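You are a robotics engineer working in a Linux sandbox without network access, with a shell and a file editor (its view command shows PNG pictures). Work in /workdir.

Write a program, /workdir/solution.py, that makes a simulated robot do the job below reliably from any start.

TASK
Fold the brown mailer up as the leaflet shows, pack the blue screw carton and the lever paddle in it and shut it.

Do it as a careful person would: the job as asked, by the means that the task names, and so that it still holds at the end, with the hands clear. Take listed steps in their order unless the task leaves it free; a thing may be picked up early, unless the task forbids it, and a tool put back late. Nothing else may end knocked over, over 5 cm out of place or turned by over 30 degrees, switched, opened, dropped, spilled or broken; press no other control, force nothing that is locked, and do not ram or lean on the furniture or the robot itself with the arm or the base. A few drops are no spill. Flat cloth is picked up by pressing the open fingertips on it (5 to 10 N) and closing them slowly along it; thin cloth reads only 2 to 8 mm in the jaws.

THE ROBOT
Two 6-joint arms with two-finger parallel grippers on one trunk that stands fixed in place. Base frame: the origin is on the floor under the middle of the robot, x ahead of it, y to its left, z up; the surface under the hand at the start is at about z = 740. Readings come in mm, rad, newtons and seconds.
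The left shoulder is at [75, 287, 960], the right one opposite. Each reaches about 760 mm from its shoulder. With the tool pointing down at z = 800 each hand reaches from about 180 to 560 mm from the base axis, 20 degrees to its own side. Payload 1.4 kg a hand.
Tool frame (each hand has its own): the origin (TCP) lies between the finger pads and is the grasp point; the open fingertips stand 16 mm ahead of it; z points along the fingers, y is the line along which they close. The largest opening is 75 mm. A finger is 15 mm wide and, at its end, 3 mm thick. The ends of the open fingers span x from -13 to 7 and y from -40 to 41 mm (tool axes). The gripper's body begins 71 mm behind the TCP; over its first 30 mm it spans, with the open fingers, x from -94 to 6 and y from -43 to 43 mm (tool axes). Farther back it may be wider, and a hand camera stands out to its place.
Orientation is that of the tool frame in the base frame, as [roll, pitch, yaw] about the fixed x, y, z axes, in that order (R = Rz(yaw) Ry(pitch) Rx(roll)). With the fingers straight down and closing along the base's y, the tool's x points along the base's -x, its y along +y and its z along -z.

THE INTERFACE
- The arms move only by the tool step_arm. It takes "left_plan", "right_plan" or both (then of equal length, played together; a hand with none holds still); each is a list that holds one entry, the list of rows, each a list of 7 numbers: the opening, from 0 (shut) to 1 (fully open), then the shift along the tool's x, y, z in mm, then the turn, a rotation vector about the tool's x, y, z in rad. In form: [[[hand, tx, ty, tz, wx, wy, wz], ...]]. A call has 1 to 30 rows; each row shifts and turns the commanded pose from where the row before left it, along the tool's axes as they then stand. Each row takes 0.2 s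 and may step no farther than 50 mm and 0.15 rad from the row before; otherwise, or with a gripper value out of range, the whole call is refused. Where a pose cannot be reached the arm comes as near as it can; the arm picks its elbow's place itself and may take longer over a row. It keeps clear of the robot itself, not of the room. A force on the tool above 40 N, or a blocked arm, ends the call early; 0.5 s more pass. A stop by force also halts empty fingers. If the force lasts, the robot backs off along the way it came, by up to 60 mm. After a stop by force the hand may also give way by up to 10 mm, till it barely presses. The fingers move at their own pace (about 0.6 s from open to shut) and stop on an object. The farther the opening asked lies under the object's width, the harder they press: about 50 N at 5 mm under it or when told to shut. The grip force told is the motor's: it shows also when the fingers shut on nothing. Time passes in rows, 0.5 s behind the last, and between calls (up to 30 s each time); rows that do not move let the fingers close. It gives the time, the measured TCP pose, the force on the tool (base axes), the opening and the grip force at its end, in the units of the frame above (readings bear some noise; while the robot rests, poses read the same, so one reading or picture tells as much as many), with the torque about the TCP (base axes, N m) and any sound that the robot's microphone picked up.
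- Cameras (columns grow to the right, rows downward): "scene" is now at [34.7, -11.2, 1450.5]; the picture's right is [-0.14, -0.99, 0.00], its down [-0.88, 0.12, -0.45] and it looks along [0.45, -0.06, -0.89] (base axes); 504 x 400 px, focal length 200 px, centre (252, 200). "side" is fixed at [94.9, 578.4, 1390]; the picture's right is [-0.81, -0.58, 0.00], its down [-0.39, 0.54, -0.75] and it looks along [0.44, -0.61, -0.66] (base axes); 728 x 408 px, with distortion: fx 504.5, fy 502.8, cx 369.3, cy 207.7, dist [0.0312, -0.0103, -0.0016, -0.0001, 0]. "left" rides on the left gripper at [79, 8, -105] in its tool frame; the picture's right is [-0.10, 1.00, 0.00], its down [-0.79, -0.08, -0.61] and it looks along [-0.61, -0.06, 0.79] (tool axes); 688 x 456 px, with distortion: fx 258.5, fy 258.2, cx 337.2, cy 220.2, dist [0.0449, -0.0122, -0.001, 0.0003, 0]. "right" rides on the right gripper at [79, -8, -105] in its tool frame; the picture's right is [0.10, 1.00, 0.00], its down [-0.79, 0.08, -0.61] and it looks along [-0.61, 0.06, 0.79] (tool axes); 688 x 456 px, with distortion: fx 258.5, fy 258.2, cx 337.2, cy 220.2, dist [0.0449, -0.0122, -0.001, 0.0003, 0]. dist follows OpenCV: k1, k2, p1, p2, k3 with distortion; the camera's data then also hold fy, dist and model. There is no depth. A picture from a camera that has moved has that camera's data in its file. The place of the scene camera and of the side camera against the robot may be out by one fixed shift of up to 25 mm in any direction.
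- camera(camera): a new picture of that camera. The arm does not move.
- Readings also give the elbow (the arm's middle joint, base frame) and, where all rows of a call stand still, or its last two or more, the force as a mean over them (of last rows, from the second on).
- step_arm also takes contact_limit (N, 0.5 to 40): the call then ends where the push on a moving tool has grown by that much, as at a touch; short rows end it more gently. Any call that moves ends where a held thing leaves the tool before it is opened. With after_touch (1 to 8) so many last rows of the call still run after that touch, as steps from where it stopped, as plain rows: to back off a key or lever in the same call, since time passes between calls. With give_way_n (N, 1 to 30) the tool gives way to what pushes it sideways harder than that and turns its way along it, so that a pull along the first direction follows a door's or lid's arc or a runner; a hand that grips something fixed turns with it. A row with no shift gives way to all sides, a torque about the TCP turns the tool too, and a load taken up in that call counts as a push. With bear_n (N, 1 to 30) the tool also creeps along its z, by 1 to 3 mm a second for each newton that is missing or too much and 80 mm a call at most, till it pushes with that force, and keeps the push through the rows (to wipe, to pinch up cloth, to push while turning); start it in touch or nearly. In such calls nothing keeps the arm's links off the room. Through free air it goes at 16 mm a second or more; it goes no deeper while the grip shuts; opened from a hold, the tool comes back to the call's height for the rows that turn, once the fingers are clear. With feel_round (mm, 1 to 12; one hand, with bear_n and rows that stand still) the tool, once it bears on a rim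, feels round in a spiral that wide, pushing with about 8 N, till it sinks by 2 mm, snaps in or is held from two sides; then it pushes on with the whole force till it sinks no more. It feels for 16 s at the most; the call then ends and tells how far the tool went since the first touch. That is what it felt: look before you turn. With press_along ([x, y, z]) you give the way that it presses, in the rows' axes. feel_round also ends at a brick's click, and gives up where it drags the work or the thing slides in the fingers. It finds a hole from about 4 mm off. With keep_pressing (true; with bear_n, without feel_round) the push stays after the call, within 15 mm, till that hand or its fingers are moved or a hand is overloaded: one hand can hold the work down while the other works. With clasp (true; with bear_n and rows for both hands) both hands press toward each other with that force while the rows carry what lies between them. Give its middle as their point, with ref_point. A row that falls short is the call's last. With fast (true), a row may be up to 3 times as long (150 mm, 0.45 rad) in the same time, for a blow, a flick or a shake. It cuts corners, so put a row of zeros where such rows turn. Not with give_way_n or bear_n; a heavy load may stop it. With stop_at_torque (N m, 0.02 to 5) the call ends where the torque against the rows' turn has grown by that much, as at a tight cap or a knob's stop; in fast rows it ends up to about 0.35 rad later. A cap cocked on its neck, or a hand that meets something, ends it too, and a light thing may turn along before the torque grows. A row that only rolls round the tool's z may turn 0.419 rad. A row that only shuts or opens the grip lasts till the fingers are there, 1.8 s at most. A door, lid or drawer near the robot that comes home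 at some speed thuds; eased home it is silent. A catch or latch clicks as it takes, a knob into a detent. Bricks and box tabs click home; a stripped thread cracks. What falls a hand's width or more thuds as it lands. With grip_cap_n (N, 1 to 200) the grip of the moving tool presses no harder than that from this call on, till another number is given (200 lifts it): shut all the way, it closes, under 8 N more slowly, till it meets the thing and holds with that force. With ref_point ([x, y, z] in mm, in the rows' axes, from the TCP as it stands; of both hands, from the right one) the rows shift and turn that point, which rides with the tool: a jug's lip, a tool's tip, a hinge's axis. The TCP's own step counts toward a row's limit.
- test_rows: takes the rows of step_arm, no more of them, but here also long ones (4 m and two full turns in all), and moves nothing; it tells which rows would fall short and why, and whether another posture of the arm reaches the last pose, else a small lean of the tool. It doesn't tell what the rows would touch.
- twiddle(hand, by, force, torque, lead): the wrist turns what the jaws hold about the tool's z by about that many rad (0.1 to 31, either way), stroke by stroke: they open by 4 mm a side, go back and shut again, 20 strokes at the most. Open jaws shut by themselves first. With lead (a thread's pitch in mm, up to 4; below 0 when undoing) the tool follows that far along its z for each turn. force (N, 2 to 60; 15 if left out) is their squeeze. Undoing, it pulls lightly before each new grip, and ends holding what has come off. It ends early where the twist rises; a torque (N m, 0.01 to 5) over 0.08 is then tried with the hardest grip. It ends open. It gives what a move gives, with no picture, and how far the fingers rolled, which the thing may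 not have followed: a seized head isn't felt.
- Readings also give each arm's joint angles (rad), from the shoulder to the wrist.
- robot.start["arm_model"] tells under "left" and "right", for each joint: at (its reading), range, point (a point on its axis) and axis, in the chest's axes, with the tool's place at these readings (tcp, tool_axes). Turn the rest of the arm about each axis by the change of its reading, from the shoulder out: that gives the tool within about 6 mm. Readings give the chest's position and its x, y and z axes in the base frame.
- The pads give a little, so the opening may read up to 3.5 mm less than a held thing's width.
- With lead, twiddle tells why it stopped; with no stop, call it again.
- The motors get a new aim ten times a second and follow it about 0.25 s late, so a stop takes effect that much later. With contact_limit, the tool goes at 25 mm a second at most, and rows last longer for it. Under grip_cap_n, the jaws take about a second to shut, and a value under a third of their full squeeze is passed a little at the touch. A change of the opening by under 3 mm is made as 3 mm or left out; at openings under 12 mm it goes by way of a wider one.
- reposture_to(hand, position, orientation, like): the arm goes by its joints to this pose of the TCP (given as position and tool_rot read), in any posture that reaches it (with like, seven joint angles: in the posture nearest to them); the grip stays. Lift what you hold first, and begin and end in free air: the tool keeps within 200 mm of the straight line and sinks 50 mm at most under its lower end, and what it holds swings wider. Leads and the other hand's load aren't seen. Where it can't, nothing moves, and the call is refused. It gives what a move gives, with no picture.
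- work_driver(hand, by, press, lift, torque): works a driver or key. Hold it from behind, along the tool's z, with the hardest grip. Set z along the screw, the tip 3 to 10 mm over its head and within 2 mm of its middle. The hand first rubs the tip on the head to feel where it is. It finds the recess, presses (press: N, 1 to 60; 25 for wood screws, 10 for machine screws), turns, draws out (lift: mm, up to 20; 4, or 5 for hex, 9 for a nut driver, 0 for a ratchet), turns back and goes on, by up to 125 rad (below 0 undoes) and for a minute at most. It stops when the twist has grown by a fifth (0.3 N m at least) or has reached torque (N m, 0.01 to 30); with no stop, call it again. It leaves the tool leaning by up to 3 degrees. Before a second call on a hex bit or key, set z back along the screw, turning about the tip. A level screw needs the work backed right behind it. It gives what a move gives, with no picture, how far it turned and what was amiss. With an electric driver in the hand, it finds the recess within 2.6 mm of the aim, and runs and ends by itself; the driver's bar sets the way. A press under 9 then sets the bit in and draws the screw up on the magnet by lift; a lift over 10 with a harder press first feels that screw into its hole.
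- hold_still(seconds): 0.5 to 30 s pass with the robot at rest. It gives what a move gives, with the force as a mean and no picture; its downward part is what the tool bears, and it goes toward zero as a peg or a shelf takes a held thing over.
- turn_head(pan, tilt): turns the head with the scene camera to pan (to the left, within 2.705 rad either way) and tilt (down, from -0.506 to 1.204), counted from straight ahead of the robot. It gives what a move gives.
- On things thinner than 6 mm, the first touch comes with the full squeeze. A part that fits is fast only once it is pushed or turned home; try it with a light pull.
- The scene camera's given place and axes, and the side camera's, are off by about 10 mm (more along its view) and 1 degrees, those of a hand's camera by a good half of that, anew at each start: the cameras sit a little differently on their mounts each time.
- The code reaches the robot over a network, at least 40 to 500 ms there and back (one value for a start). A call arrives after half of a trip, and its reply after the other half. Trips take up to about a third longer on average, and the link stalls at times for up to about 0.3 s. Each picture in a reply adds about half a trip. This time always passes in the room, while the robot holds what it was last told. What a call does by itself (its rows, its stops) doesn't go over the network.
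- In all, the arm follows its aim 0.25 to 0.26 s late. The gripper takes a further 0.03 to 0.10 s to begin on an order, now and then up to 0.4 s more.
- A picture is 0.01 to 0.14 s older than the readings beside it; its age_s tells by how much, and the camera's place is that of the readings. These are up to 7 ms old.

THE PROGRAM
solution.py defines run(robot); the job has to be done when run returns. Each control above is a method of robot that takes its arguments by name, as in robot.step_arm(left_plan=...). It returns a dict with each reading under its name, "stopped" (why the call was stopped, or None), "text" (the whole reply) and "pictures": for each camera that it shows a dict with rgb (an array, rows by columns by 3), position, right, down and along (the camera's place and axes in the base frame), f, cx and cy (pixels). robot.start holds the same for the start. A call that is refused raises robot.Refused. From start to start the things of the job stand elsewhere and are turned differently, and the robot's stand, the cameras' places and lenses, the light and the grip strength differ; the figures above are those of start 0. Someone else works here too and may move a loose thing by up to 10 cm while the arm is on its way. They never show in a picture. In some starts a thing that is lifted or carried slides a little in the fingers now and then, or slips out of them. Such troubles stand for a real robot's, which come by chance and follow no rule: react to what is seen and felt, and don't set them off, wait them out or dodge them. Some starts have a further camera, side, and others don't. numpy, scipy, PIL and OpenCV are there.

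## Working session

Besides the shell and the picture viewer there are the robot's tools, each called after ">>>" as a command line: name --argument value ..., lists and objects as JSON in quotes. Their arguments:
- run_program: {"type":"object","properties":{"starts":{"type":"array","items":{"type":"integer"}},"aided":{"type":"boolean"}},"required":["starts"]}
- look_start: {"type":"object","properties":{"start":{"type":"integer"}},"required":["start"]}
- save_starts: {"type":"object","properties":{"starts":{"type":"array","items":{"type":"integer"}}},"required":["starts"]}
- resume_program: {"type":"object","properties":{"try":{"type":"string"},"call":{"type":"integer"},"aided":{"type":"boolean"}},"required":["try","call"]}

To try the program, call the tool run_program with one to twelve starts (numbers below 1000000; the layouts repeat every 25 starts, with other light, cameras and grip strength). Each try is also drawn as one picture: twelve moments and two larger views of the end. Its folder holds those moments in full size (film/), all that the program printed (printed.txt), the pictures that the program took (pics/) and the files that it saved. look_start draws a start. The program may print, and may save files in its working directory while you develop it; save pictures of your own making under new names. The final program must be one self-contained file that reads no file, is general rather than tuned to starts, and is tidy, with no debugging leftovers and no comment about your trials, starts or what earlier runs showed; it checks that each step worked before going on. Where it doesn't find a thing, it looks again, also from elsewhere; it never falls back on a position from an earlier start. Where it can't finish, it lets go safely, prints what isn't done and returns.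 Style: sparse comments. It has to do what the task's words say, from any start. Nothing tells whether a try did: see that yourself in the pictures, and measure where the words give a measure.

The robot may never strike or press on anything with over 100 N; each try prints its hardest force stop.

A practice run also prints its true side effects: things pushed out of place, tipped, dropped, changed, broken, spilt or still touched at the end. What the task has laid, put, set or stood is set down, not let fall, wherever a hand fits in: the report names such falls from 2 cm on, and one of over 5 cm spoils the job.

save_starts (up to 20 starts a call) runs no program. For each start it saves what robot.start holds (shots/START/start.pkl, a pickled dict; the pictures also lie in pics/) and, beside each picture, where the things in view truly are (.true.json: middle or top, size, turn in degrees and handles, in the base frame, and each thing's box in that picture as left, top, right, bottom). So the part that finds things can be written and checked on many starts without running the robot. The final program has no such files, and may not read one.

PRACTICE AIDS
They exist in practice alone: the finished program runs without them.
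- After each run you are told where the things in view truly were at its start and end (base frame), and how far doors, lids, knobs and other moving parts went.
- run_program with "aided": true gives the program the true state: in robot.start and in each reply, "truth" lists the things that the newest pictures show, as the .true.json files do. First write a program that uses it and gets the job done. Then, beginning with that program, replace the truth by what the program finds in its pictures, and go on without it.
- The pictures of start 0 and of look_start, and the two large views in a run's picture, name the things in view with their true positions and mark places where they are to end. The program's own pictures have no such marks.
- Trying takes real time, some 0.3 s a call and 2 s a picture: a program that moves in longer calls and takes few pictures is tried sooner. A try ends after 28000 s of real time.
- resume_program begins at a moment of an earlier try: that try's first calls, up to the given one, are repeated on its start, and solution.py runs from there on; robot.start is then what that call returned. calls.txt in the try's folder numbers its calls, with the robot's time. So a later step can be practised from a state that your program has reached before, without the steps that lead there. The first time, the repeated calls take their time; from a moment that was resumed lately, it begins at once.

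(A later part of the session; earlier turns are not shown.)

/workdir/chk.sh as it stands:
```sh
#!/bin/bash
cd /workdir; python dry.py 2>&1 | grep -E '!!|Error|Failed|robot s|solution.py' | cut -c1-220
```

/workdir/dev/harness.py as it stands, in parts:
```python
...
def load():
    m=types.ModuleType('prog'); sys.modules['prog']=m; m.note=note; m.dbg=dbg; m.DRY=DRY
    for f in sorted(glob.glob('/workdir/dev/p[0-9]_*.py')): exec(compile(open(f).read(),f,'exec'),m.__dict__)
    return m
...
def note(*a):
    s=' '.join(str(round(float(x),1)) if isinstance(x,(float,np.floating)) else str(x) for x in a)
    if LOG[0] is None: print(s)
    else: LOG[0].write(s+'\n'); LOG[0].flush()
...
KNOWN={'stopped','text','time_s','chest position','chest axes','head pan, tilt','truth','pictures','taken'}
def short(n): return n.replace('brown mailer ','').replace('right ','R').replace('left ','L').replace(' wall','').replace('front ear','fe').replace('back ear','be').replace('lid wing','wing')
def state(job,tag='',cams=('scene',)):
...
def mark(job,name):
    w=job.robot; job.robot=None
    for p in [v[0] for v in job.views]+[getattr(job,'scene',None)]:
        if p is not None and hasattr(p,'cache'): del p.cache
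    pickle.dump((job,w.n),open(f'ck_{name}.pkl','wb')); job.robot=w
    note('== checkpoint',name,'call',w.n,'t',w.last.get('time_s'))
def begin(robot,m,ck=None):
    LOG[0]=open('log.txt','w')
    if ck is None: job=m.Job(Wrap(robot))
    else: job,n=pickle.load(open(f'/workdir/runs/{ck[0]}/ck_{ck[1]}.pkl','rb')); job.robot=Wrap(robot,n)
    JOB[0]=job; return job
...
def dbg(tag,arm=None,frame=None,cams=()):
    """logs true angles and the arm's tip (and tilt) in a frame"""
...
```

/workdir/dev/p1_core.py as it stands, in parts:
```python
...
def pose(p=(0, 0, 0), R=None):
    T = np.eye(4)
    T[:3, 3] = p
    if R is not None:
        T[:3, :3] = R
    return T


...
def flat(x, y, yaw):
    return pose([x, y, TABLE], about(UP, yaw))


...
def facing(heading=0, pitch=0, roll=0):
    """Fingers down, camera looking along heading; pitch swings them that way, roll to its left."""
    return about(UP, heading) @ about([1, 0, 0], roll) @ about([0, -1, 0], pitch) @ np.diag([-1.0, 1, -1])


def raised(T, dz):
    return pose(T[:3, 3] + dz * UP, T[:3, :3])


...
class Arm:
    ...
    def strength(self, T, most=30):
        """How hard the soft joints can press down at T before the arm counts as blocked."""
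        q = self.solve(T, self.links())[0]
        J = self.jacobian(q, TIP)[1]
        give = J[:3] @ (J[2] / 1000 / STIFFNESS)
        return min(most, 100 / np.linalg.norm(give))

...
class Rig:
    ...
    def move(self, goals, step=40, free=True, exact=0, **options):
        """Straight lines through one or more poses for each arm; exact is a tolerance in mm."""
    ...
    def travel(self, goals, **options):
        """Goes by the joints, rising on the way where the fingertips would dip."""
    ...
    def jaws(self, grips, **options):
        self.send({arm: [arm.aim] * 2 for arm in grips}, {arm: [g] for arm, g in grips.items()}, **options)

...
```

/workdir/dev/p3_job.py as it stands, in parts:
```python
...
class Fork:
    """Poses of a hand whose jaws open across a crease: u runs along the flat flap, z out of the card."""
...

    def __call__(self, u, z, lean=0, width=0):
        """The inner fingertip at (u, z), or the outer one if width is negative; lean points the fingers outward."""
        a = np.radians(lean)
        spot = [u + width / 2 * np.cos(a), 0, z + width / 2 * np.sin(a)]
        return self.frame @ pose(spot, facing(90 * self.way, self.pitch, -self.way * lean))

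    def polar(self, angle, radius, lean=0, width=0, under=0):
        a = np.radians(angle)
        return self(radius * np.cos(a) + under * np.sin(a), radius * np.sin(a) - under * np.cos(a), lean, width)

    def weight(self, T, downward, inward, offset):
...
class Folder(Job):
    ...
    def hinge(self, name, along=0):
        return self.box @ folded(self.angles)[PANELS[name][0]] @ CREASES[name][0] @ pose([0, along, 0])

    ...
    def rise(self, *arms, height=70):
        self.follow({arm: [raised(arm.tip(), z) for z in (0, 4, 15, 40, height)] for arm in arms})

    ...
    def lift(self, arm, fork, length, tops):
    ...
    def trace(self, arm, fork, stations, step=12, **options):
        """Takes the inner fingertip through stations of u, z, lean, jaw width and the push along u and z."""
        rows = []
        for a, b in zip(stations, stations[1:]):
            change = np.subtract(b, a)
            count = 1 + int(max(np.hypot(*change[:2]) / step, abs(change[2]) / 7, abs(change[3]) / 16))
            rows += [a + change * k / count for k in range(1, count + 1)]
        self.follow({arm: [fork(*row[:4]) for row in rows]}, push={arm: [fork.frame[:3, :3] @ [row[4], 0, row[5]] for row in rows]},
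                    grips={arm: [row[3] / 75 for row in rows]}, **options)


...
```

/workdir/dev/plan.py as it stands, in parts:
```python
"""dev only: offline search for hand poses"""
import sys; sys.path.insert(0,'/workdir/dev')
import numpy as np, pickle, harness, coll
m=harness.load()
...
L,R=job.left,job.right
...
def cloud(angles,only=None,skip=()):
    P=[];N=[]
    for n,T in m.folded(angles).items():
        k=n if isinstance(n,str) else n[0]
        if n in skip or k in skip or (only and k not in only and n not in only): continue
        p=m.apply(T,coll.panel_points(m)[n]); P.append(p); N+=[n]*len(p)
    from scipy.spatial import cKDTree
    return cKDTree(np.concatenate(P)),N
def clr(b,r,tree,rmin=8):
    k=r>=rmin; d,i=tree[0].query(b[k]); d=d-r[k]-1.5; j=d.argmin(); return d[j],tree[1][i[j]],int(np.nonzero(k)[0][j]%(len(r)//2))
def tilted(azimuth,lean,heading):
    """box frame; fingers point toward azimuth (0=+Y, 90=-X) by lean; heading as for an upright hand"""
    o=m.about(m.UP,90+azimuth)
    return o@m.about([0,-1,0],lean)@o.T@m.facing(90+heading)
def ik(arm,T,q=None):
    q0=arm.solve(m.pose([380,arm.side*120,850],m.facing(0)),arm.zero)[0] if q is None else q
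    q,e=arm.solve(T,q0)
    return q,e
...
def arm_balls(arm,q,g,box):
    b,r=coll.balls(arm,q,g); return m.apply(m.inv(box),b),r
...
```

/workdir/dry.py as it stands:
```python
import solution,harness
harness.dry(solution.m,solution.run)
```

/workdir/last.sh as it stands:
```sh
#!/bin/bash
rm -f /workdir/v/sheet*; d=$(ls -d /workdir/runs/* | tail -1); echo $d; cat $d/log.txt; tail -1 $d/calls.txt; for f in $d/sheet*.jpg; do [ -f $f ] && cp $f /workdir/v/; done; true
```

View /workdir/v/sheet0.jpg

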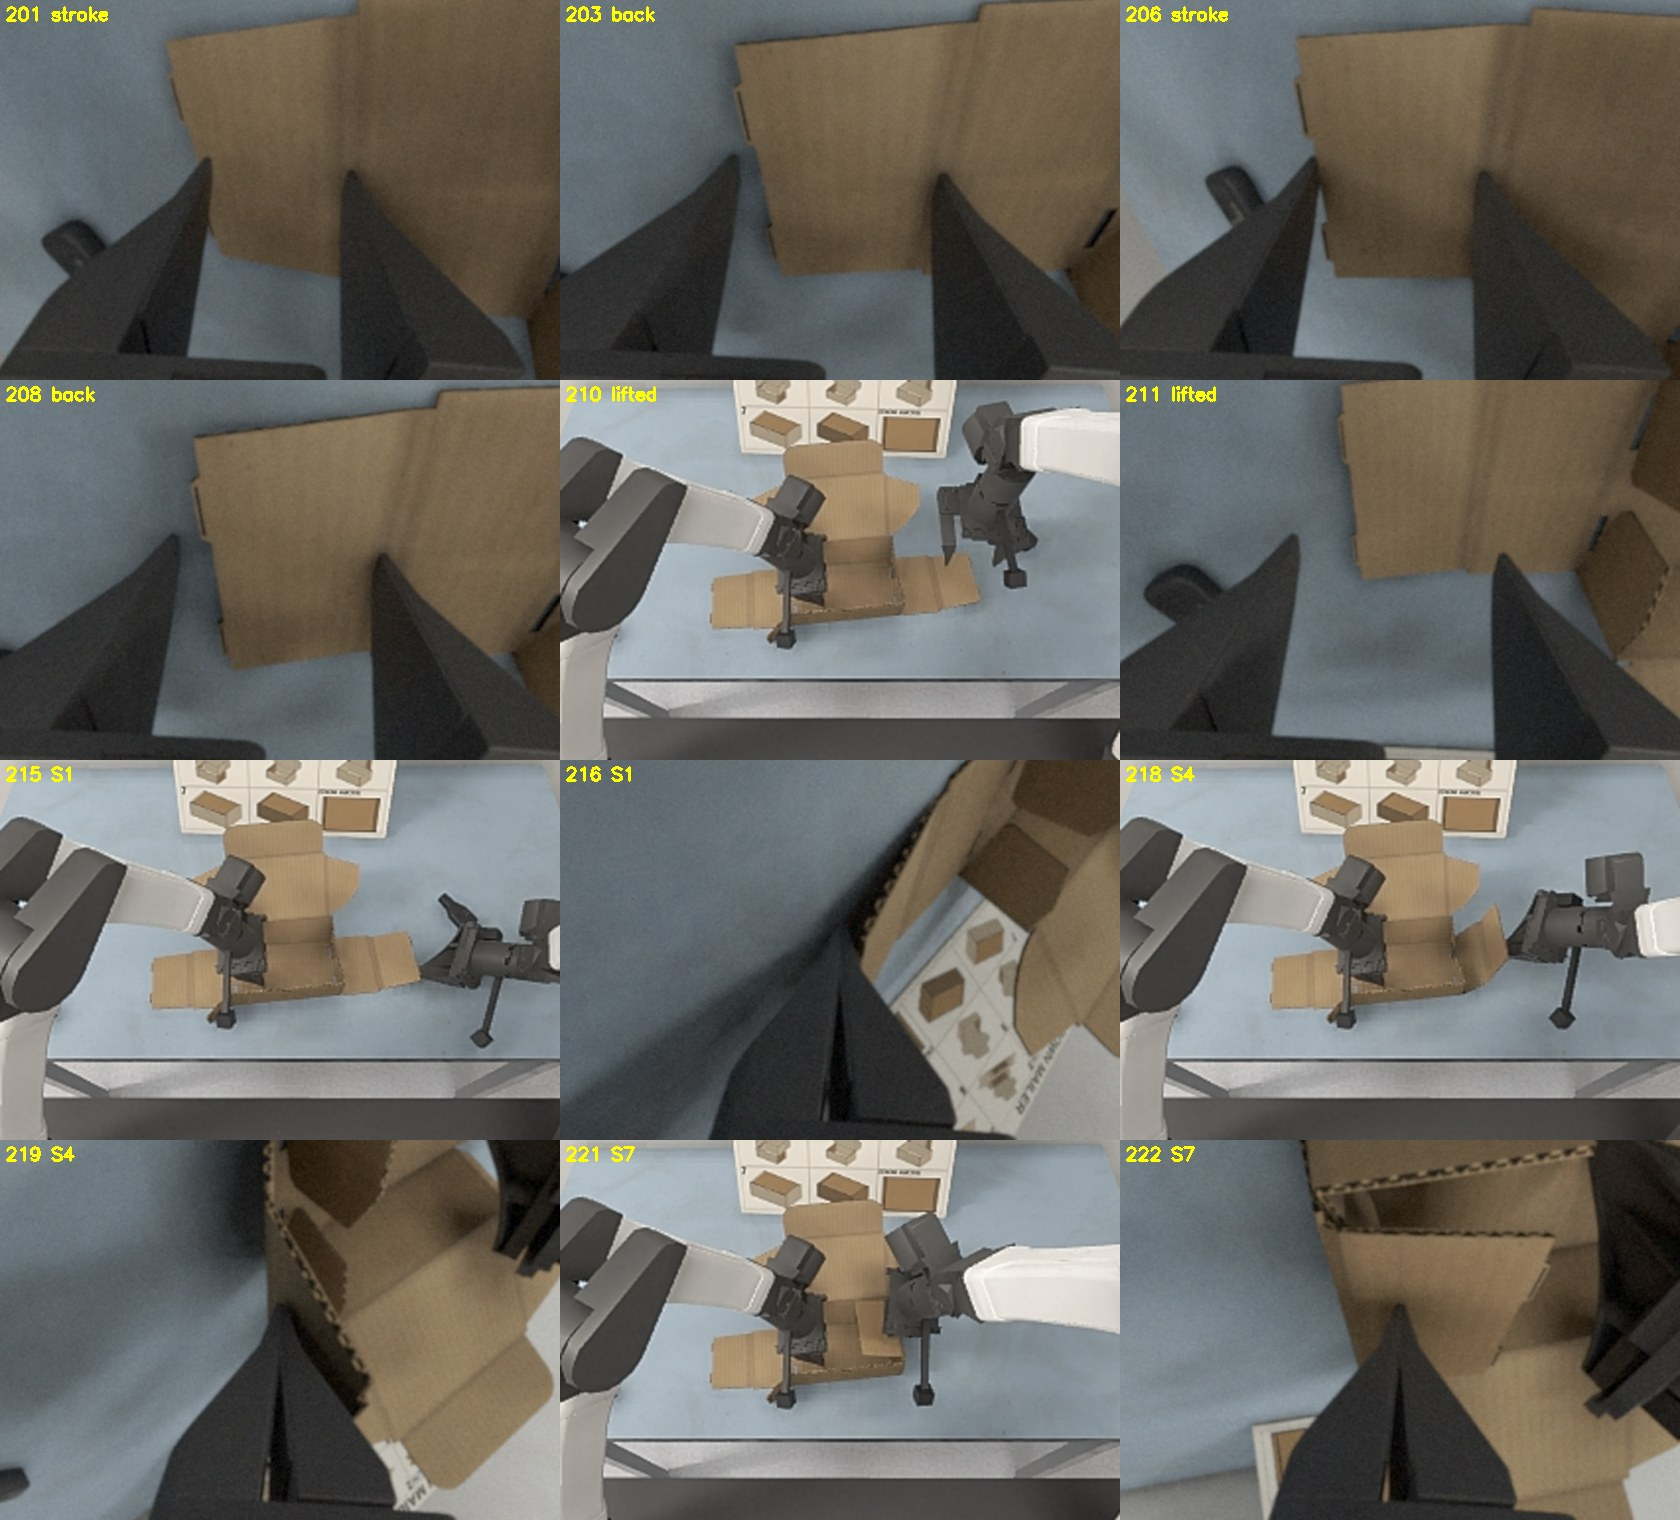

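View /workdir/v/sheet1.jpg

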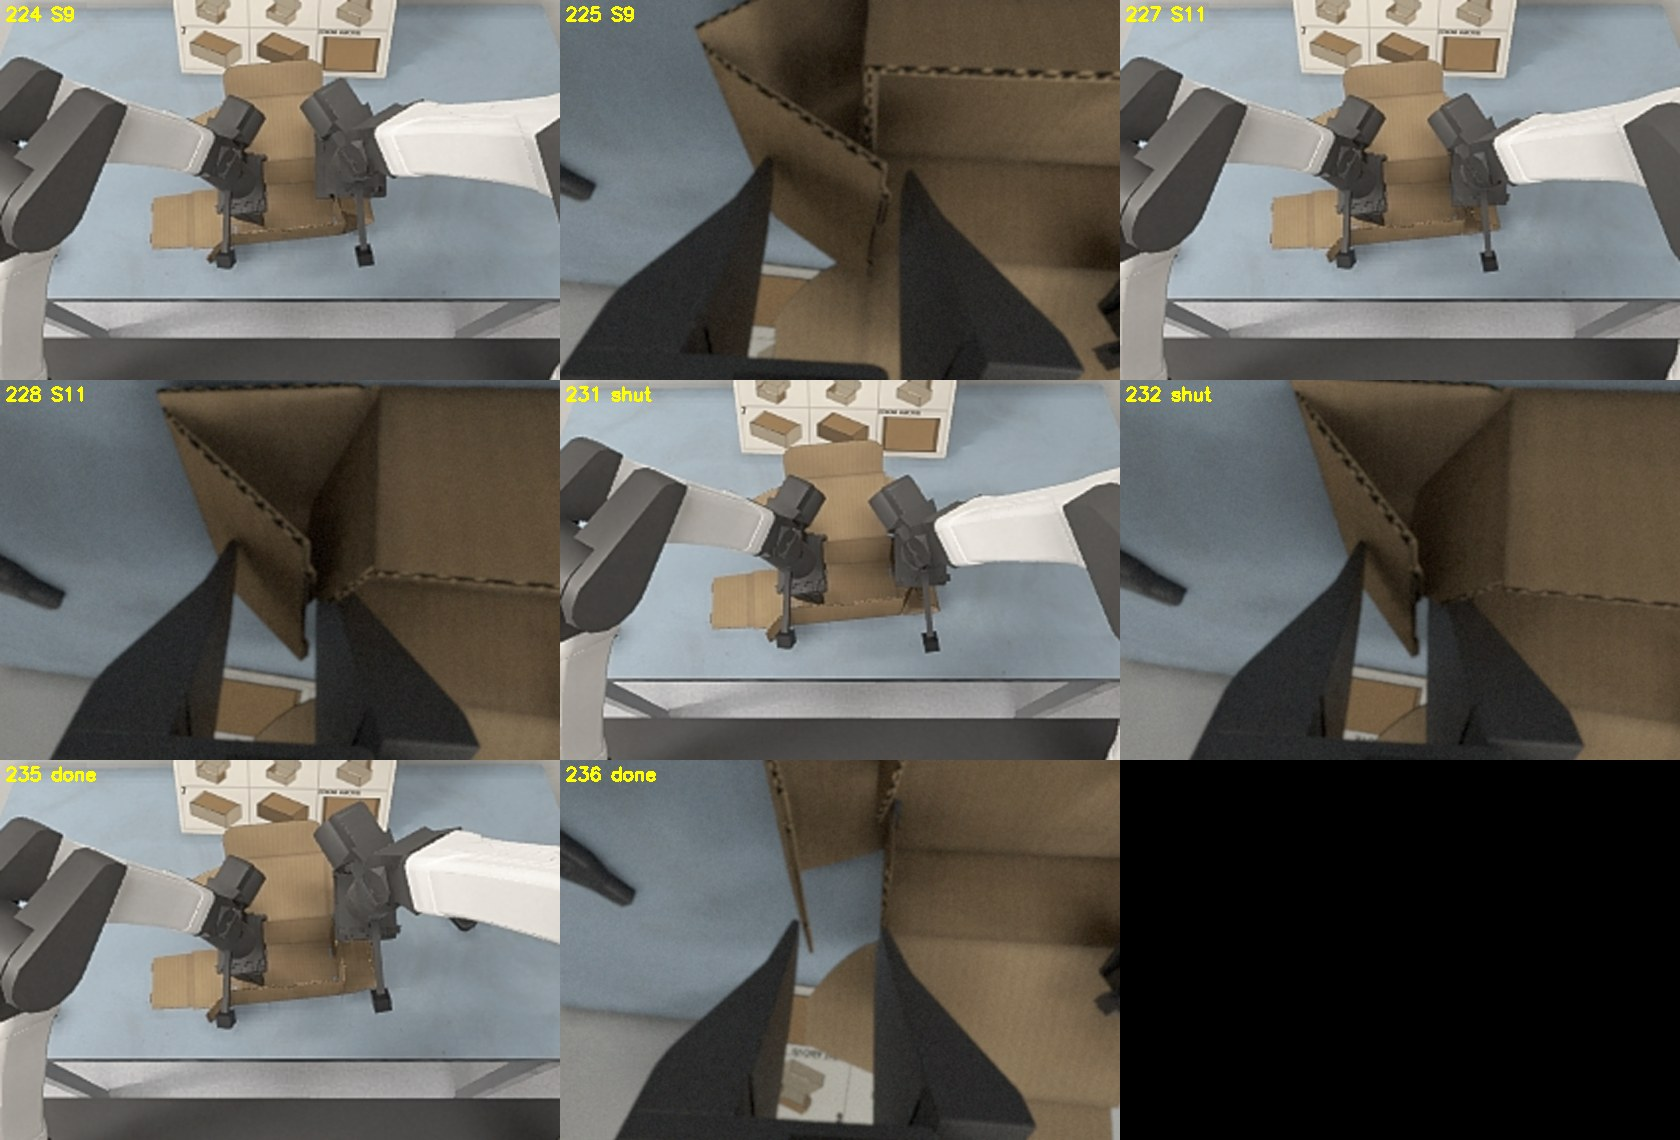

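```bash
cd /workdir
cat > /tmp/s8.py <<'E'
import sys; sys.path.insert(0,'/workdir/dev')
from plan import *
box=m.flat(380,0,-90)
A=lambda w,l:{'back':w,'lid':l,'tuck':22,'front':88,('back ear',1):94,('front ear',1):94}
lids=[cloud(A(w,l),only=['lid','wing','tuck','back']) for w,l in ((88,-15),(88,-28),(78,-30))]
ears=cloud(A(85,0),only=['front',('back ear',1),('front ear',1)])
def P(spot,az,lean,h): return m.pose(spot,tilted(az,lean,h))
q,e=ik(L,box@P([-32,-20,4],-60,28,-22)); H=arm_balls(L,q,0,box)
def rep(T,g):
    q,e=ik(R,T); b,r=arm_balls(R,q,g,box)
    return [(round(c[0]),c[2]) for c in (clr(b,r,c,9) for c in lids+[ears])],round((np.linalg.norm(b[:,None]-H[0][None],axis=-1)-r[:,None]-H[1]).min()),round(e,1),round(R.strength(T))
for pitch in (0,8,14,20):
  for along in (0,-10,-30):
    f=m.Fork(R,box@m.CREASES['inner',1][0]@m.pose([0,along,0]),1,pitch)
    for lean in (28,36): print(pitch,along,lean,rep(f(-7,1.5,lean,62),62/75))
f=m.Fork(R,box@m.CREASES['outer',1][0]@m.pose([0,-8,0]),1,25)
for s in [(75,44,-48,0),(42,73,-40,50),(2,86,-32,50),(-21,85,-26,50),(-36,75,-22,50),(-36,62,-18,48),(-33,45,-10,42),(-25,30,-4,32),(-9,21,0,11)]: print(s,rep(f(*s),s[3]/75))
E
python /tmp/s8.py
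```

```text
0 0 28 ([(-16, 16), (-29, 16), (-6, 8), (14, 5)], 69, np.float64(0.0), 30)
0 0 36 ([(-23, 18), (-31, 16), (-9, 8), (7, 5)], 40, np.float64(0.0), 27)
0 -10 28 ([(-25, 16), (-20, 16), (2, 8), (12, 6)], 67, np.float64(0.0), 30)
0 -10 36 ([(-25, 16), (-25, 16), (-2, 8), (6, 6)], 37, np.float64(0.0), 27)
0 -30 28 ([(-21, 16), (-2, 16), (15, 6), (11, 6)], 60, np.float64(0.0), 30)
0 -30 36 ([(-21, 16), (-7, 16), (9, 6), (4, 6)], 34, np.float64(0.0), 28)
8 0 28 ([(-24, 17), (-5, 8), (-4, 6), (7, 6)], 62, np.float64(0.0), 30)
8 0 36 ([(-25, 16), (-9, 8), (-3, 6), (0, 6)], 38, np.float64(0.0), 30)
8 -10 28 ([(-14, 17), (-4, 6), (3, 6), (5, 6)], 58, np.float64(0.0), 30)
8 -10 36 ([(-15, 16), (-3, 6), (-1, 6), (-3, 6)], 30, np.float64(0.0), 30)
8 -30 28 ([(6, 16), (9, 6), (20, 6), (7, 6)], 48, np.float64(0.0), 30)
8 -30 36 ([(5, 16), (6, 6), (14, 6), (-1, 6)], 18, np.float64(0.0), 30)
14 0 28 ([(-10, 6), (-10, 6), (-1, 6), (4, 6)], 54, np.float64(0.0), 30)
14 0 36 ([(-7, 6), (-8, 6), (-5, 6), (-7, 6)], 25, np.float64(0.0), 30)
14 -10 28 ([(-5, 6), (-3, 6), (9, 6), (5, 6)], 50, np.float64(0.0), 30)
14 -10 36 ([(-5, 6), (-5, 6), (3, 6), (-7, 6)], 19, np.float64(0.0), 30)
14 -30 28 ([(14, 6), (16, 6), (26, 6), (6, 6)], 44, np.float64(0.0), 30)
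14 -30 36 ([(12, 6), (12, 6), (22, 6), (-5, 6)], 12, np.float64(0.0), 30)
20 0 28 ([(-7, 6), (-4, 6), (8, 6), (6, 6)], 50, np.float64(0.0), 30)
20 0 36 ([(-8, 6), (-7, 6), (3, 6), (-7, 6)], 18, np.float64(0.0), 30)
20 -10 28 ([(3, 6), (5, 6), (18, 6), (6, 6)], 47, np.float64(0.0), 30)
20 -10 36 ([(1, 6), (1, 6), (12, 6), (-7, 6)], 14, np.float64(0.0), 30)
20 -30 28 ([(23, 6), (25, 6), (35, 6), (8, 6)], 45, np.float64(0.0), 30)
20 -30 36 ([(20, 6), (20, 6), (31, 6), (-4, 6)], 14, np.float64(0.0), 30)
(75, 44, -48, 0) ([(85, 6), (89, 6), (100, 6), (93, 2)], 187, np.float64(0.0), 23)
(42, 73, -40, 50) ([(53, 6), (65, 6), (83, 6), (69, 2)], 149, np.float64(0.0), 20)
(2, 86, -32, 50) ([(39, 6), (58, 6), (80, 6), (52, 2)], 109, np.float64(0.0), 17)
(-21, 85, -26, 50) ([(38, 6), (51, 6), (70, 6), (48, 2)], 87, np.float64(0.0), 17)
(-36, 75, -22, 50) ([(29, 6), (43, 6), (63, 6), (33, 2)], 71, np.float64(0.0), 17)
(-36, 62, -18, 48) ([(26, 6), (39, 6), (58, 6), (26, 2)], 68, np.float64(0.0), 17)
(-33, 45, -10, 42) ([(24, 6), (36, 6), (54, 6), (18, 2)], 60, np.float64(0.0), 19)
(-25, 30, -4, 32) ([(22, 6), (32, 6), (49, 6), (9, 2)], 50, np.float64(0.0), 21)
(-9, 21, 0, 11) ([(20, 6), (29, 6), (45, 6), (-4, 2)], 40, np.float64(0.0), 23)
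```

```bash
cd /workdir; cat > solution.py <<'E'
import sys; sys.path.insert(0,'/workdir/dev')
from harness import *
m=load(); globals().update({k:v for k,v in m.__dict__.items() if k[0]!='_'})
@guard
def run(robot):
    j=begin(robot,m,('045_start8','right')); L,R=j.left,j.right; s=1; arm=R
    fork=j.lift(arm,Fork(arm,j.hinge(('inner',s),-30*s),s,14),65.3,(28,30))
    j.rise(arm); dbg('lifted',arm,None,('scene',))
    mark(j,'lifted')
    fork=Fork(arm,j.hinge(('outer',s),-8*s),s,25)
    S=[(160,8,-52,0,0,0),(108,3,-52,0,-0.8,0),(97,21,-52,0,-0.5,0.5),(75,44,-48,0,-0.7,0.9),(42,73,-40,0,-1.3,0.7),(42,73,-40,50,-1.3,0.7),(2,86,-32,50,-2,0),(-21,85,-26,50,-2,-1.2),(-36,75,-22,50,-1.2,-2.5),
       (-36,62,-18,48,-0.5,-3),(-33,45,-10,42,0,-3),(-25,30,-4,32,0,-2),(-9,24,0,11,0,-1)]
    j.travel({arm:raised(fork(*S[0][:4]),70)},grips={arm:[0]}); j.move({arm:fork(*S[0][:4])},step=15,free=False)
    for a,b in ((0,1),(1,5),(5,8),(8,10),(10,11)):
        j.trace(arm,fork,S[a:b+1]); dbg(f'S{b}',arm,fork.frame,(arm.name,))
        if b==8: mark(j,'over')
    j.trace(arm,fork,S[11:],grip_cap_n=25); j.jaws({arm:0}); dbg('shut',arm,fork.frame,('scene',arm.name)); note(j.sounds)
    j.jaws({arm:0.4},grip_cap_n=200); j.rise(arm,height=90); dbg('done',arm,fork.frame,('scene',arm.name))
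E
./chk.sh
```

```text
 robot s 46.400000000000006
```

>>> resume_program --try "045_start8" --call 189 --aided true

```text
start 8: the program ran to its end; ended at 380 s after 41 calls; force stops 0; side effects: spares is still touched; picture: runs/047_start8/film.png
truly, at the start (base frame, mm): brown mailer middle [426.0, -13.0, 741.0], turned -79.0 degrees; blue screw carton middle [332.0, 430.0, 750.0], turned -137.0 degrees; brown mailer inside top [430.0, -12.0, 743.0], turned -79.0 degrees; lever paddle middle [528.0, -310.0, 748.0], turned -148.0 degrees; brown mailer left inner wall middle [388.0, 180.0, 741.0], turned to 0.0 degrees (shut 90.0, open 0.0); brown mailer right front ear middle [361.0, -143.0, 741.0], turned to -0.0 degrees (shut 90.0, open 0.0); brown mailer left wall top middle [395.0, 146.0, 741.0], turned to 0.0 degrees (shut 90.0, open 0.0); brown mailer left outer wall middle [402.0, 111.0, 741.0], turned to -0.0 degrees (shut 90.0, open 0.0); brown mailer front wall middle [339.0, -30.0, 741.0], turned to 0.0 degrees (shut 90.0, open 0.0); brown mailer left front ear middle [318.0, 83.0, 741.0], turned to -0.0 degrees (shut 90.0, open 0.0); brown mailer right outer wall middle [450.0, -137.0, 741.0], turned to -0.0 degrees (shut 90.0, open 0.0); brown mailer right wall top middle [456.0, -172.0, 741.0], turned to 0.0 degrees (shut 90.0, open 0.0); brown mailer left back ear middle [490.0, 116.0, 741.0], turned to 0.0 degrees (shut 90.0, open 0.0); brown mailer right inner wall middle [463.0, -207.0, 741.0], turned to 0.0 degrees (shut 90.0, open 0.0); brown mailer right back ear middle [534.0, -109.0, 741.0], turned to 0.0 degrees (shut 90.0, open 0.0); brown mailer back wall middle [513.0, 4.0, 741.0], turned to -0.0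 degrees (shut 90.0, open 0.0)
truly, at the end (base frame, mm): brown mailer middle [402.0, 0.0, 741.0], turned -89.0 degrees; blue screw carton middle [332.0, 430.0, 750.0], turned -137.0 degrees; brown mailer inside top [406.0, 0.0, 743.0], turned -89.0 degrees; lever paddle middle [528.0, -310.0, 748.0], turned -148.0 degrees; brown mailer front wall middle [342.0, -1.0, 774.0], turned to 83.9 degrees (shut 90.0, open 0.0); brown mailer right inner wall middle [404.0, -107.0, 814.0], turned to 65.2 degrees (shut 90.0, open 0.0); brown mailer left front ear middle [326.0, 109.0, 771.0], turned to -36.1 degrees (shut 90.0, open 0.0); brown mailer left outer wall middle [400.0, 126.0, 742.0], turned to 0.4 degrees (shut 90.0, open 0.0); brown mailer right wall top middle [405.0, -135.0, 795.0], turned to 35.3 degrees (shut 90.0, open 0.0); brown mailer back wall middle [464.0, 1.0, 774.0], turned to 81.0 degrees (shut 90.0, open 0.0); brown mailer right front ear middle [369.0, -90.0, 775.0], turned to 89.8 degrees (shut 90.0, open 0.0); brown mailer right back ear middle [440.0, -90.0, 776.0], turned to 88.5 degrees (shut 90.0, open 0.0); brown mailer right outer wall middle [404.0, -114.0, 767.0], turned to 50.4 degrees (shut 90.0, open 0.0); brown mailer right lid wing middle [504.0, -104.0, 850.0], turned to 0.1 degrees (shut 90.0, open 0.0); brown mailer left back ear middle [474.0, 113.0, 770.0], turned to -31.0 degrees (shut 90.0, open 0.0); brown mailer left wall top middle [399.0, 162.0, 742.0], turned to 0.3 degrees (shut 90.0, open 0.0)
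truly, parts that move: brown mailer left inner wall turns from 90 (shut) to 0 (open) degrees: 0 at the start, 0 to 0.1 on the way, 0.1 at the end; brown mailer right front ear turns from 90 (shut) to 0 (open) degrees: -0 at the start, -0 to 115.2 on the way, 89.8 at the end; brown mailer left wall top turns from 90 (shut) to 0 (open) degrees: 0 at the start, 0 to 0.3 on the way, 0.3 at the end; brown mailer left outer wall turns from 90 (shut) to 0 (open) degrees: -0 at the start, -0 to 0.4 on the way, 0.4 at the end; brown mailer front wall turns from 90 (shut) to 0 (open) degrees: 0 at the start, 0 to 84.2 on the way, 83.9 at the end; brown mailer left front ear turns from 90 (shut) to 0 (open) degrees: -0 at the start, -36.1 to -0 on the way, -36.1 at the end; brown mailer right outer wall turns from 90 (shut) to 0 (open) degrees: -0 at the start, -0.1 to 92.3 on the way, 50.4 at the end; brown mailer right wall top turns from 90 (shut) to 0 (open) degrees: 0 at the start, -0.5 to 67.8 on the way, 35.3 at the end
```

```bash
cd /workdir; ./last.sh
```

```text
/workdir/runs/047_start8
lift 14 28
#195 hover | box [402.0, 0.0, 741.0] -89.0 0 | back=79 front=84 Lbe=-31 Lfe=-36 Rbe=95 Rfe=94
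     tip [32.8 -2.3  6.6] goal [32.8  0.   7.3] rot err [-0.4  0.1 -0.1] F [ 3.3 -7.2  5.8] open 74.9 grip 0.1
#196 landed | box [402.0, 0.0, 741.0] -89.0 0 | back=79 front=84 Lbe=-31 Lfe=-36 Rbe=95 Rfe=94
     tip [32.7 -3.8 -1.1] goal [32.8  0.   1.3] rot err [-0.8 -0.   0. ] F [  1.2  -0.2 -20.9] open 74.7 grip 0.1
#197 loaded | box [402.0, 0.0, 741.0] -89.0 0 | back=79 front=84 Lbe=-31 Lfe=-36 Rbe=95 Rfe=94
     tip [34.  -8.5 -4.9] goal [32.7 -3.8 -1.1] rot err [-0.7 -0.6  0. ] F [ -0.8   1.5 -28.7] open 74.6 grip 0.0
#198 loaded | box [402.0, 0.0, 741.0] -89.0 0 | back=79 front=84 Lbe=-31 Lfe=-36 Rbe=95 Rfe=94
     tip [33.5 -9.2 -6. ] goal [34.  -8.5 -4.9] rot err [-0.2 -0.2  0.1] F [ -1.2  -0.7 -29.3] open 74.6 grip 0.0
#199 squeezed | box [402.0, 0.0, 742.0] -89.0 0 | back=79 front=84 Lbe=-31 Lfe=-36 Rbe=95 Rfe=94
     tip [33.   2.2  1.6] goal [34.   0.   1.3] rot err [-0.6 -0.  -0.2] F [ -6.8   3.6 -29.6] open 67.7 grip 11.4
#201 stroke | box [402.0, 0.0, 742.0] -89.0 0 | back=79 front=84 Lbe=-31 Lfe=-36 Rbe=95 Rfe=94 Rinner=31
     tip [26.2  5.9 22. ] goal [29.9  0.  18.7] rot err [ 0.7  0.5 -0.6] F [ -9.4   5.1 -31.2] open 65.8 grip 9.2
#203 back | box [402.0, 0.0, 742.0] -89.0 0 | back=79 front=84 Lbe=-31 Lfe=-36 Rbe=95 Rfe=94 Rinner=10
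     tip [39.9  1.4  4.4] goal [37.5  0.   1.3] rot err [ 1.  -0.2 -0.5] F [  0.8   0.9 -23. ] open 74.7 grip 0.0
#204 squeezed | box [402.0, 0.0, 742.0] -89.0 0 | back=79 front=84 Lbe=-31 Lfe=-36 Rbe=95 Rfe=94 Rinner=10
     tip [33.3  1.6  1.5] goal [34.   0.   1.3] rot err [-0.6  0.3 -0. ] F [ -7.7   5.6 -29.4] open 65.1 grip 9.0
#206 stroke | box [402.0, 0.0, 742.0] -89.0 0 | back=79 front=84 Lbe=-31 Lfe=-36 Rbe=95 Rfe=94 Rinner=44
     tip [25.8  5.9 22. ] goal [28.2  0.  19.1] rot err [ 0.7  0.8 -0.8] F [-13.    6.9 -31.5] open 63.4 grip 9.6
#208 back | box [402.0, 0.0, 742.0] -89.0 0 | back=79 front=84 Lbe=-31 Lfe=-36 Rbe=95 Rfe=94 Rinner=18
     tip [41.9  1.4  5. ] goal [37.5  0.   1.3] rot err [ 0.8 -0.9 -0.4] F [  1.6  -1.5 -23.7] open 74.9 grip 0.0
#210 lifted | box [402.0, 0.0, 741.0] -89.0 0 | back=79 front=84 Lbe=-31 Lfe=-36 Rbe=95 Rfe=94 Rinner=18
     tip [201.9 -31.9  70.8] goal [203.1 -37.6  69.3] rot err [0.9 0.2 0. ] F [ 1.1 -0.2  7.5] open 75.0 grip 0.1
== checkpoint lifted call 210 t 350.5
#214 S1 | box [402.0, 0.0, 741.0] -89.0 0 | back=79 front=84 Lbe=-31 Lfe=-36 Rbe=95 Rfe=94 Rinner=22 Rwall top=2
     tip [110.8  -2.1   2.4] goal [108.   0.   3.] rot err [-0.9  0.5 -0.7] F [-9.5 -1.2 -7.5] open 0.0 grip 42.8
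#216 S5 | box [402.0, 0.0, 741.0] -89.0 0 | back=79 front=84 Lbe=-31 Lfe=-36 Rbe=95 Rfe=94 Rinner=24 Router=60 Rwall top=4
     tip [56.6  3.4 62.5] goal [61.2  0.  56.9] rot err [1.1 1.2 0.4] F [ 1.5  1.7 -9. ] open 49.9 grip 0.1
#218 S8 | box [402.0, 0.0, 741.0] -89.0 0 | back=79 front=84 Lbe=-31 Lfe=-36 Rbe=101 Rfe=115 Rinner=41 Router=92 Rwall top=42
     tip [-11.1  -0.5  65.1] goal [-12.8   0.   65.6] rot err [-0.3 -0.  -0.6] F [-10.4  13.4  -4. ] open 49.9 grip 0.0
== checkpoint over call 218 t 365.4
#220 S10 | box [402.0, 0.0, 741.0] -89.0 0 | back=79 front=84 Lbe=-31 Lfe=-36 Rbe=97 Rfe=96 Rinner=59 Router=91 Rwall top=68
     tip [-18.6   0.3  41.9] goal [-12.3   0.   41.4] rot err [-0.1  0.9  0.5] F [-6.1  8.3 -4.2] open 42.0 grip 0.6
#222 S11 | box [402.0, 0.0, 741.0] -89.0 0 | back=79 front=84 Lbe=-31 Lfe=-36 Rbe=89 Rfe=91 Rinner=83 Router=88 Rwall top=65
     tip [-14.2   2.2  31.8] goal [-9.   0.  28.9] rot err [-0.   1.   0.3] F [-7.7  7.8 -5.3] open 31.9 grip 1.4
#226 shut | box [402.0, 0.0, 741.0] -89.0 0 | back=81 front=84 Lbe=-31 Lfe=-36 Rbe=90 Rfe=90 Rinner=119 Router=90 Rwall top=60
     tip [-4.  2. 29.] goal [-3.5  0.  24. ] rot err [ 0.3 -0.1 -0.2] F [-9.2 10.  -6.6] open 8.5 grip 25.5
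[]
#230 done | box [402.0, 0.0, 741.0] -89.0 0 | back=81 front=84 Lbe=-31 Lfe=-36 Rbe=88 Rfe=90 Rinner=65 Router=50 Rwall top=35
     tip [ -2.5   3.2 117.6] goal [ -5.3   0.7 117. ] rot err [ 0.  -0.1 -0.3] F [-1.2  0.6  7.3] open 30.5 grip 0.1
== checkpoint end call 230 t 378.6
real s 124.6 {'step_arm': array([ 27., 104.,  60.]), 'camera': array([14., 20.,  0.])}
230 379.5 s camera
```

```bash
cd /workdir
python - <<'E'
s=open('dev/p3_job.py').read()
s=s.replace('''    def __call__(self, u, z, lean=0, width=0):
        """The inner fingertip at (u, z), or the outer one if width is negative; lean points the fingers outward."""
        a = np.radians(lean)
        spot = [u + width / 2 * np.cos(a), 0, z + width / 2 * np.sin(a)]
        return self.frame @ pose(spot, facing(90 * self.way, self.pitch, -self.way * lean))

    def polar(self, angle, radius, lean=0, width=0, under=0):
        a = np.radians(angle)
        return self(radius * np.cos(a) + under * np.sin(a), radius * np.sin(a) - under * np.cos(a), lean, width)
''','''    def __call__(self, u, z, lean=0, width=0, pitch=None, along=0):
        """The inner fingertip at (u, z); lean points the fingers outward."""
        a = np.radians(lean)
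        spot = [u + width / 2 * np.cos(a), self.way * along, z + width / 2 * np.sin(a)]
        return self.frame @ pose(spot, facing(90 * self.way, self.pitch if pitch is None else pitch, -self.way * lean))
''')
s=s.replace('''stations of u, z, lean, jaw width and the push along u and z.''','''stations: a fork's six numbers, then the push along u and z.''')
s=s.replace('''max(np.hypot(*change[:2]) / step, abs(change[2]) / 7, abs(change[3]) / 16))''','''max(np.abs(change[:6]) / [step, step, 7, 16, 7, step]))''')
s=s.replace("fork(*row[:4]) for row","fork(*row[:6]) for row").replace("[row[4], 0, row[5]]","[row[6], 0, row[7]]")
open('dev/p3_job.py','w').write(s)
E
cat > solution.py <<'E'
import sys; sys.path.insert(0,'/workdir/dev')
from harness import *
m=load(); globals().update({k:v for k,v in m.__dict__.items() if k[0]!='_'})
@guard
def run(robot):
    j=begin(robot,m,('047_start8','lifted')); L,R=j.left,j.right; s=1; arm=R
    fork=Fork(arm,j.hinge(('outer',s)),s,25)
    S=[(160,8,-52,0,20,10,0,0),(108,3,-52,0,20,10,-0.8,0),(97,21,-52,0,22,10,-0.5,0.5),(75,44,-46,0,30,15,-0.7,0.9),(42,73,-38,0,40,22,-1.3,0.7),(42,73,-38,50,40,22,-1.3,0.7),(2,86,-32,50,46,28,-2,0),(-21,85,-26,50,48,32,-2,-1.2),(-36,75,-22,50,48,32,-1,-2.5),
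       (-36,62,-18,48,48,32,0,-3),(-33,45,-10,42,48,32,0,-3),(-25,30,-4,32,48,32,0,-2),(-10,24,0,13,48,32,0,-1),(-10,10,0,13,48,32,0,-5),(-10,8,0,13,48,32,0,-14)]
    j.travel({arm:raised(fork(*S[0][:6]),70)},grips={arm:[0]}); j.move({arm:fork(*S[0][:6])},step=15,free=False)
    for a,b in ((0,8),(8,11),(11,12),(12,13),(13,14)):
        j.trace(arm,fork,S[a:b+1],step=12 if b<13 else 5,rest=2); dbg(f'S{b}',arm,fork.frame,(arm.name,))
        if b==12: mark(j,'over')
    j.jaws({arm:0},grip_cap_n=25); j.jaws({arm:0}); dbg('shut',arm,fork.frame,('scene',arm.name)); note(j.sounds)
    j.jaws({arm:0.4},grip_cap_n=200); j.rise(arm,height=90); dbg('done',arm,fork.frame,('scene',arm.name))
E
./chk.sh
```

```text
 robot s 23.400000000000002
```

>>> resume_program --try "047_start8" --call 210 --aided true

```text
start 8: the program ran to its end; ended at 372 s after 11 calls; force stops 0; side effects: spares is still touched; spares right side is still touched; spares right inner is still touched; spares right roll is still touched; picture: runs/048_start8/film.png
truly, at the start (base frame, mm): brown mailer middle [426.0, -13.0, 741.0], turned -79.0 degrees; blue screw carton middle [332.0, 430.0, 750.0], turned -137.0 degrees; brown mailer inside top [430.0, -12.0, 743.0], turned -79.0 degrees; lever paddle middle [528.0, -310.0, 748.0], turned -148.0 degrees; brown mailer left inner wall middle [388.0, 180.0, 741.0], turned to 0.0 degrees (shut 90.0, open 0.0); brown mailer right front ear middle [361.0, -143.0, 741.0], turned to -0.0 degrees (shut 90.0, open 0.0); brown mailer left wall top middle [395.0, 146.0, 741.0], turned to 0.0 degrees (shut 90.0, open 0.0); brown mailer left outer wall middle [402.0, 111.0, 741.0], turned to -0.0 degrees (shut 90.0, open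 0.0); brown mailer front wall middle [339.0, -30.0, 741.0], turned to 0.0 degrees (shut 90.0, open 0.0); brown mailer left front ear middle [318.0, 83.0, 741.0], turned to -0.0 degrees (shut 90.0, open 0.0); brown mailer right outer wall middle [450.0, -137.0, 741.0], turned to -0.0 degrees (shut 90.0, open 0.0); brown mailer right wall top middle [456.0, -172.0, 741.0], turned to 0.0 degrees (shut 90.0, open 0.0); brown mailer left back ear middle [490.0, 116.0, 741.0], turned to 0.0 degrees (shut 90.0, open 0.0); brown mailer right inner wall middle [463.0, -207.0, 741.0], turned to 0.0 degrees (shut 90.0, open 0.0); brown mailer right back ear middle [534.0, -109.0, 741.0], turned to 0.0 degrees (shut 90.0, open 0.0); brown mailer back wall middle [513.0, 4.0, 741.0], turned to -0.0 degrees (shut 90.0, open 0.0)
truly, at the end (base frame, mm): brown mailer middle [402.0, 0.0, 741.0], turned -89.0 degrees; blue screw carton middle [332.0, 430.0, 750.0], turned -137.0 degrees; brown mailer inside top [406.0, 0.0, 743.0], turned -89.0 degrees; lever paddle middle [528.0, -310.0, 748.0], turned -148.0 degrees; brown mailer right back ear middle [441.0, -89.0, 776.0], turned to 89.9 degrees (shut 90.0, open 0.0); brown mailer right outer wall middle [404.0, -93.0, 774.0], turned to 90.4 degrees (shut 90.0, open 0.0); brown mailer right inner wall middle [404.0, -85.0, 778.0], turned to 120.7 degrees (shut 90.0, open 0.0); brown mailer right wall top middle [404.0, -90.0, 809.0], turned to 54.9 degrees (shut 90.0, open 0.0); brown mailer front wall middle [343.0, -1.0, 774.0], turned to 84.2 degrees (shut 90.0, open 0.0); brown mailer right front ear middle [370.0, -90.0, 775.0], turned to 89.9 degrees (shut 90.0, open 0.0); brown mailer left front ear middle [326.0, 109.0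, 771.0], turned to -36.1 degrees (shut 90.0, open 0.0); brown mailer left outer wall middle [400.0, 126.0, 742.0], turned to 0.4 degrees (shut 90.0, open 0.0); brown mailer back wall middle [464.0, 2.0, 774.0], turned to 80.7 degrees (shut 90.0, open 0.0); brown mailer right lid wing middle [505.0, -104.0, 850.0], turned to 0.1 degrees (shut 90.0, open 0.0); brown mailer left back ear middle [475.0, 113.0, 770.0], turned to -31.0 degrees (shut 90.0, open 0.0); brown mailer left wall top middle [399.0, 162.0, 742.0], turned to 0.3 degrees (shut 90.0, open 0.0)
truly, parts that move: brown mailer left inner wall turns from 90 (shut) to 0 (open) degrees: 0 at the start, 0 to 0.1 on the way, 0.1 at the end; brown mailer right front ear turns from 90 (shut) to 0 (open) degrees: -0 at the start, -0 to 100.8 on the way, 89.9 at the end; brown mailer left wall top turns from 90 (shut) to 0 (open) degrees: 0 at the start, 0 to 0.3 on the way, 0.3 at the end; brown mailer left outer wall turns from 90 (shut) to 0 (open) degrees: -0 at the start, -0 to 0.4 on the way, 0.4 at the end; brown mailer front wall turns from 90 (shut) to 0 (open) degrees: 0 at the start, 0 to 84.2 on the way, 84.2 at the end; brown mailer left front ear turns from 90 (shut) to 0 (open) degrees: -0 at the start, -36.1 to -0 on the way, -36.1 at the end; brown mailer right outer wall turns from 90 (shut) to 0 (open) degrees: -0 at the start, -0.1 to 91.2 on the way, 90.4 at the end; brown mailer right wall top turns from 90 (shut) to 0 (open) degrees: 0 at the start, -0.5 to 54.9 on the way, 54.9 at the end
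```

```bash
cd /workdir; ./last.sh
```

```text
/workdir/runs/048_start8
#214 S8 | box [402.0, 0.0, 741.0] -89.0 0 | back=79 front=84 Lbe=-31 Lfe=-36 lid=-28 Rbe=95 Rfe=101 Rinner=63 Router=91 Rwall top=20
     tip [-17.9  32.4  68.7] goal [-12.8  32.   65.6] rot err [-0.   1.3  0. ] F [-8.3  9.5 -7.7] open 50.0 grip 0.1
#216 S11 | box [402.0, 0.0, 741.0] -89.0 0 | back=79 front=84 Lbe=-31 Lfe=-36 Rbe=90 Rfe=92 Rinner=129 Router=90 Rwall top=19
     tip [-15.9  31.5  30.1] goal [-9.  32.  28.9] rot err [-0.3  0.9  0.7] F [-6.5  6.9 -7.6] open 32.5 grip 1.1
#218 S12 | box [402.0, 0.0, 741.0] -89.0 0 | back=80 front=84 Lbe=-31 Lfe=-36 Rbe=90 Rfe=90 Rinner=123 Router=90 Rwall top=48
     tip [-6.2 32.4 29.1] goal [-3.5 32.  24. ] rot err [0.4 0.2 0.2] F [-10.3  11.  -10.6] open 14.3 grip 8.2
== checkpoint over call 218 t 367.5
#220 S13 | box [402.0, 0.0, 741.0] -89.0 0 | back=80 front=84 Lbe=-31 Lfe=-36 Rbe=90 Rfe=90 Rinner=122 Router=90 Rwall top=51
     tip [-7.3 34.6 19.1] goal [-3.5 32.  10. ] rot err [0.8 0.3 0.4] F [  1.2   3.9 -20.8] open 13.9 grip 6.3
  [ 221 stopped in row 4 (right hand) : the held thing left the tool; the commanded pose is now the measured one ]
  [ 221 STOPPED stopped in row 4 (right hand): the held thing left the tool; the commanded pose is now the measured one ]
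^^^^^^^^^^^^^^^^^^^^^^^^^^^^^^^^^^^^^^^^^^^^^^^
  File "/workdir/dev/p3_job.py", line 269, in trace
    self.follow({arm: [fork(*row[:6]) for row in rows]}, push={arm: [fork.frame[:3, :3] @ [row[6], 0, row[7]] for row in rows]},
    ~~~~~~~~~~~^^^^^^^^^^^^^^^^^^^^^^^^^^^^^^^^^^^^^^^^^^^^^^^^^^^^^^^^^^^^^^^^^^^^^^^^^^^^^^^^^^^^^^^^^^^^^^^^^^^^^^^^^^^^^^^^^
                grips={arm: [row[3] / 75 for row in rows]}, **options)
                ^^^^^^^^^^^^^^^^^^^^^^^^^^^^^^^^^^^^^^^^^^^^^^^^^^^^^^
  File "/workdir/dev/p1_core.py", line 291, in follow
    self.send(aims, grips, **options)
    ~~~~~~~~~^^^^^^^^^^^^^^^^^^^^^^^^
  File "/workdir/dev/p1_core.py", line 273, in send
    raise Failed(f"a move was cut short: {trouble} {reply.get(trouble, '')}")
prog.Failed: a move was cut short: stopped in row 4 (right hand): the held thing left the tool; the commanded pose is now the measured one 

== checkpoint end call 221 t 372.2
real s 46.6 {'step_arm': array([ 7., 41., 21.]), 'camera': array([4., 6., 0.])}
221 372.2 s step_arm
```

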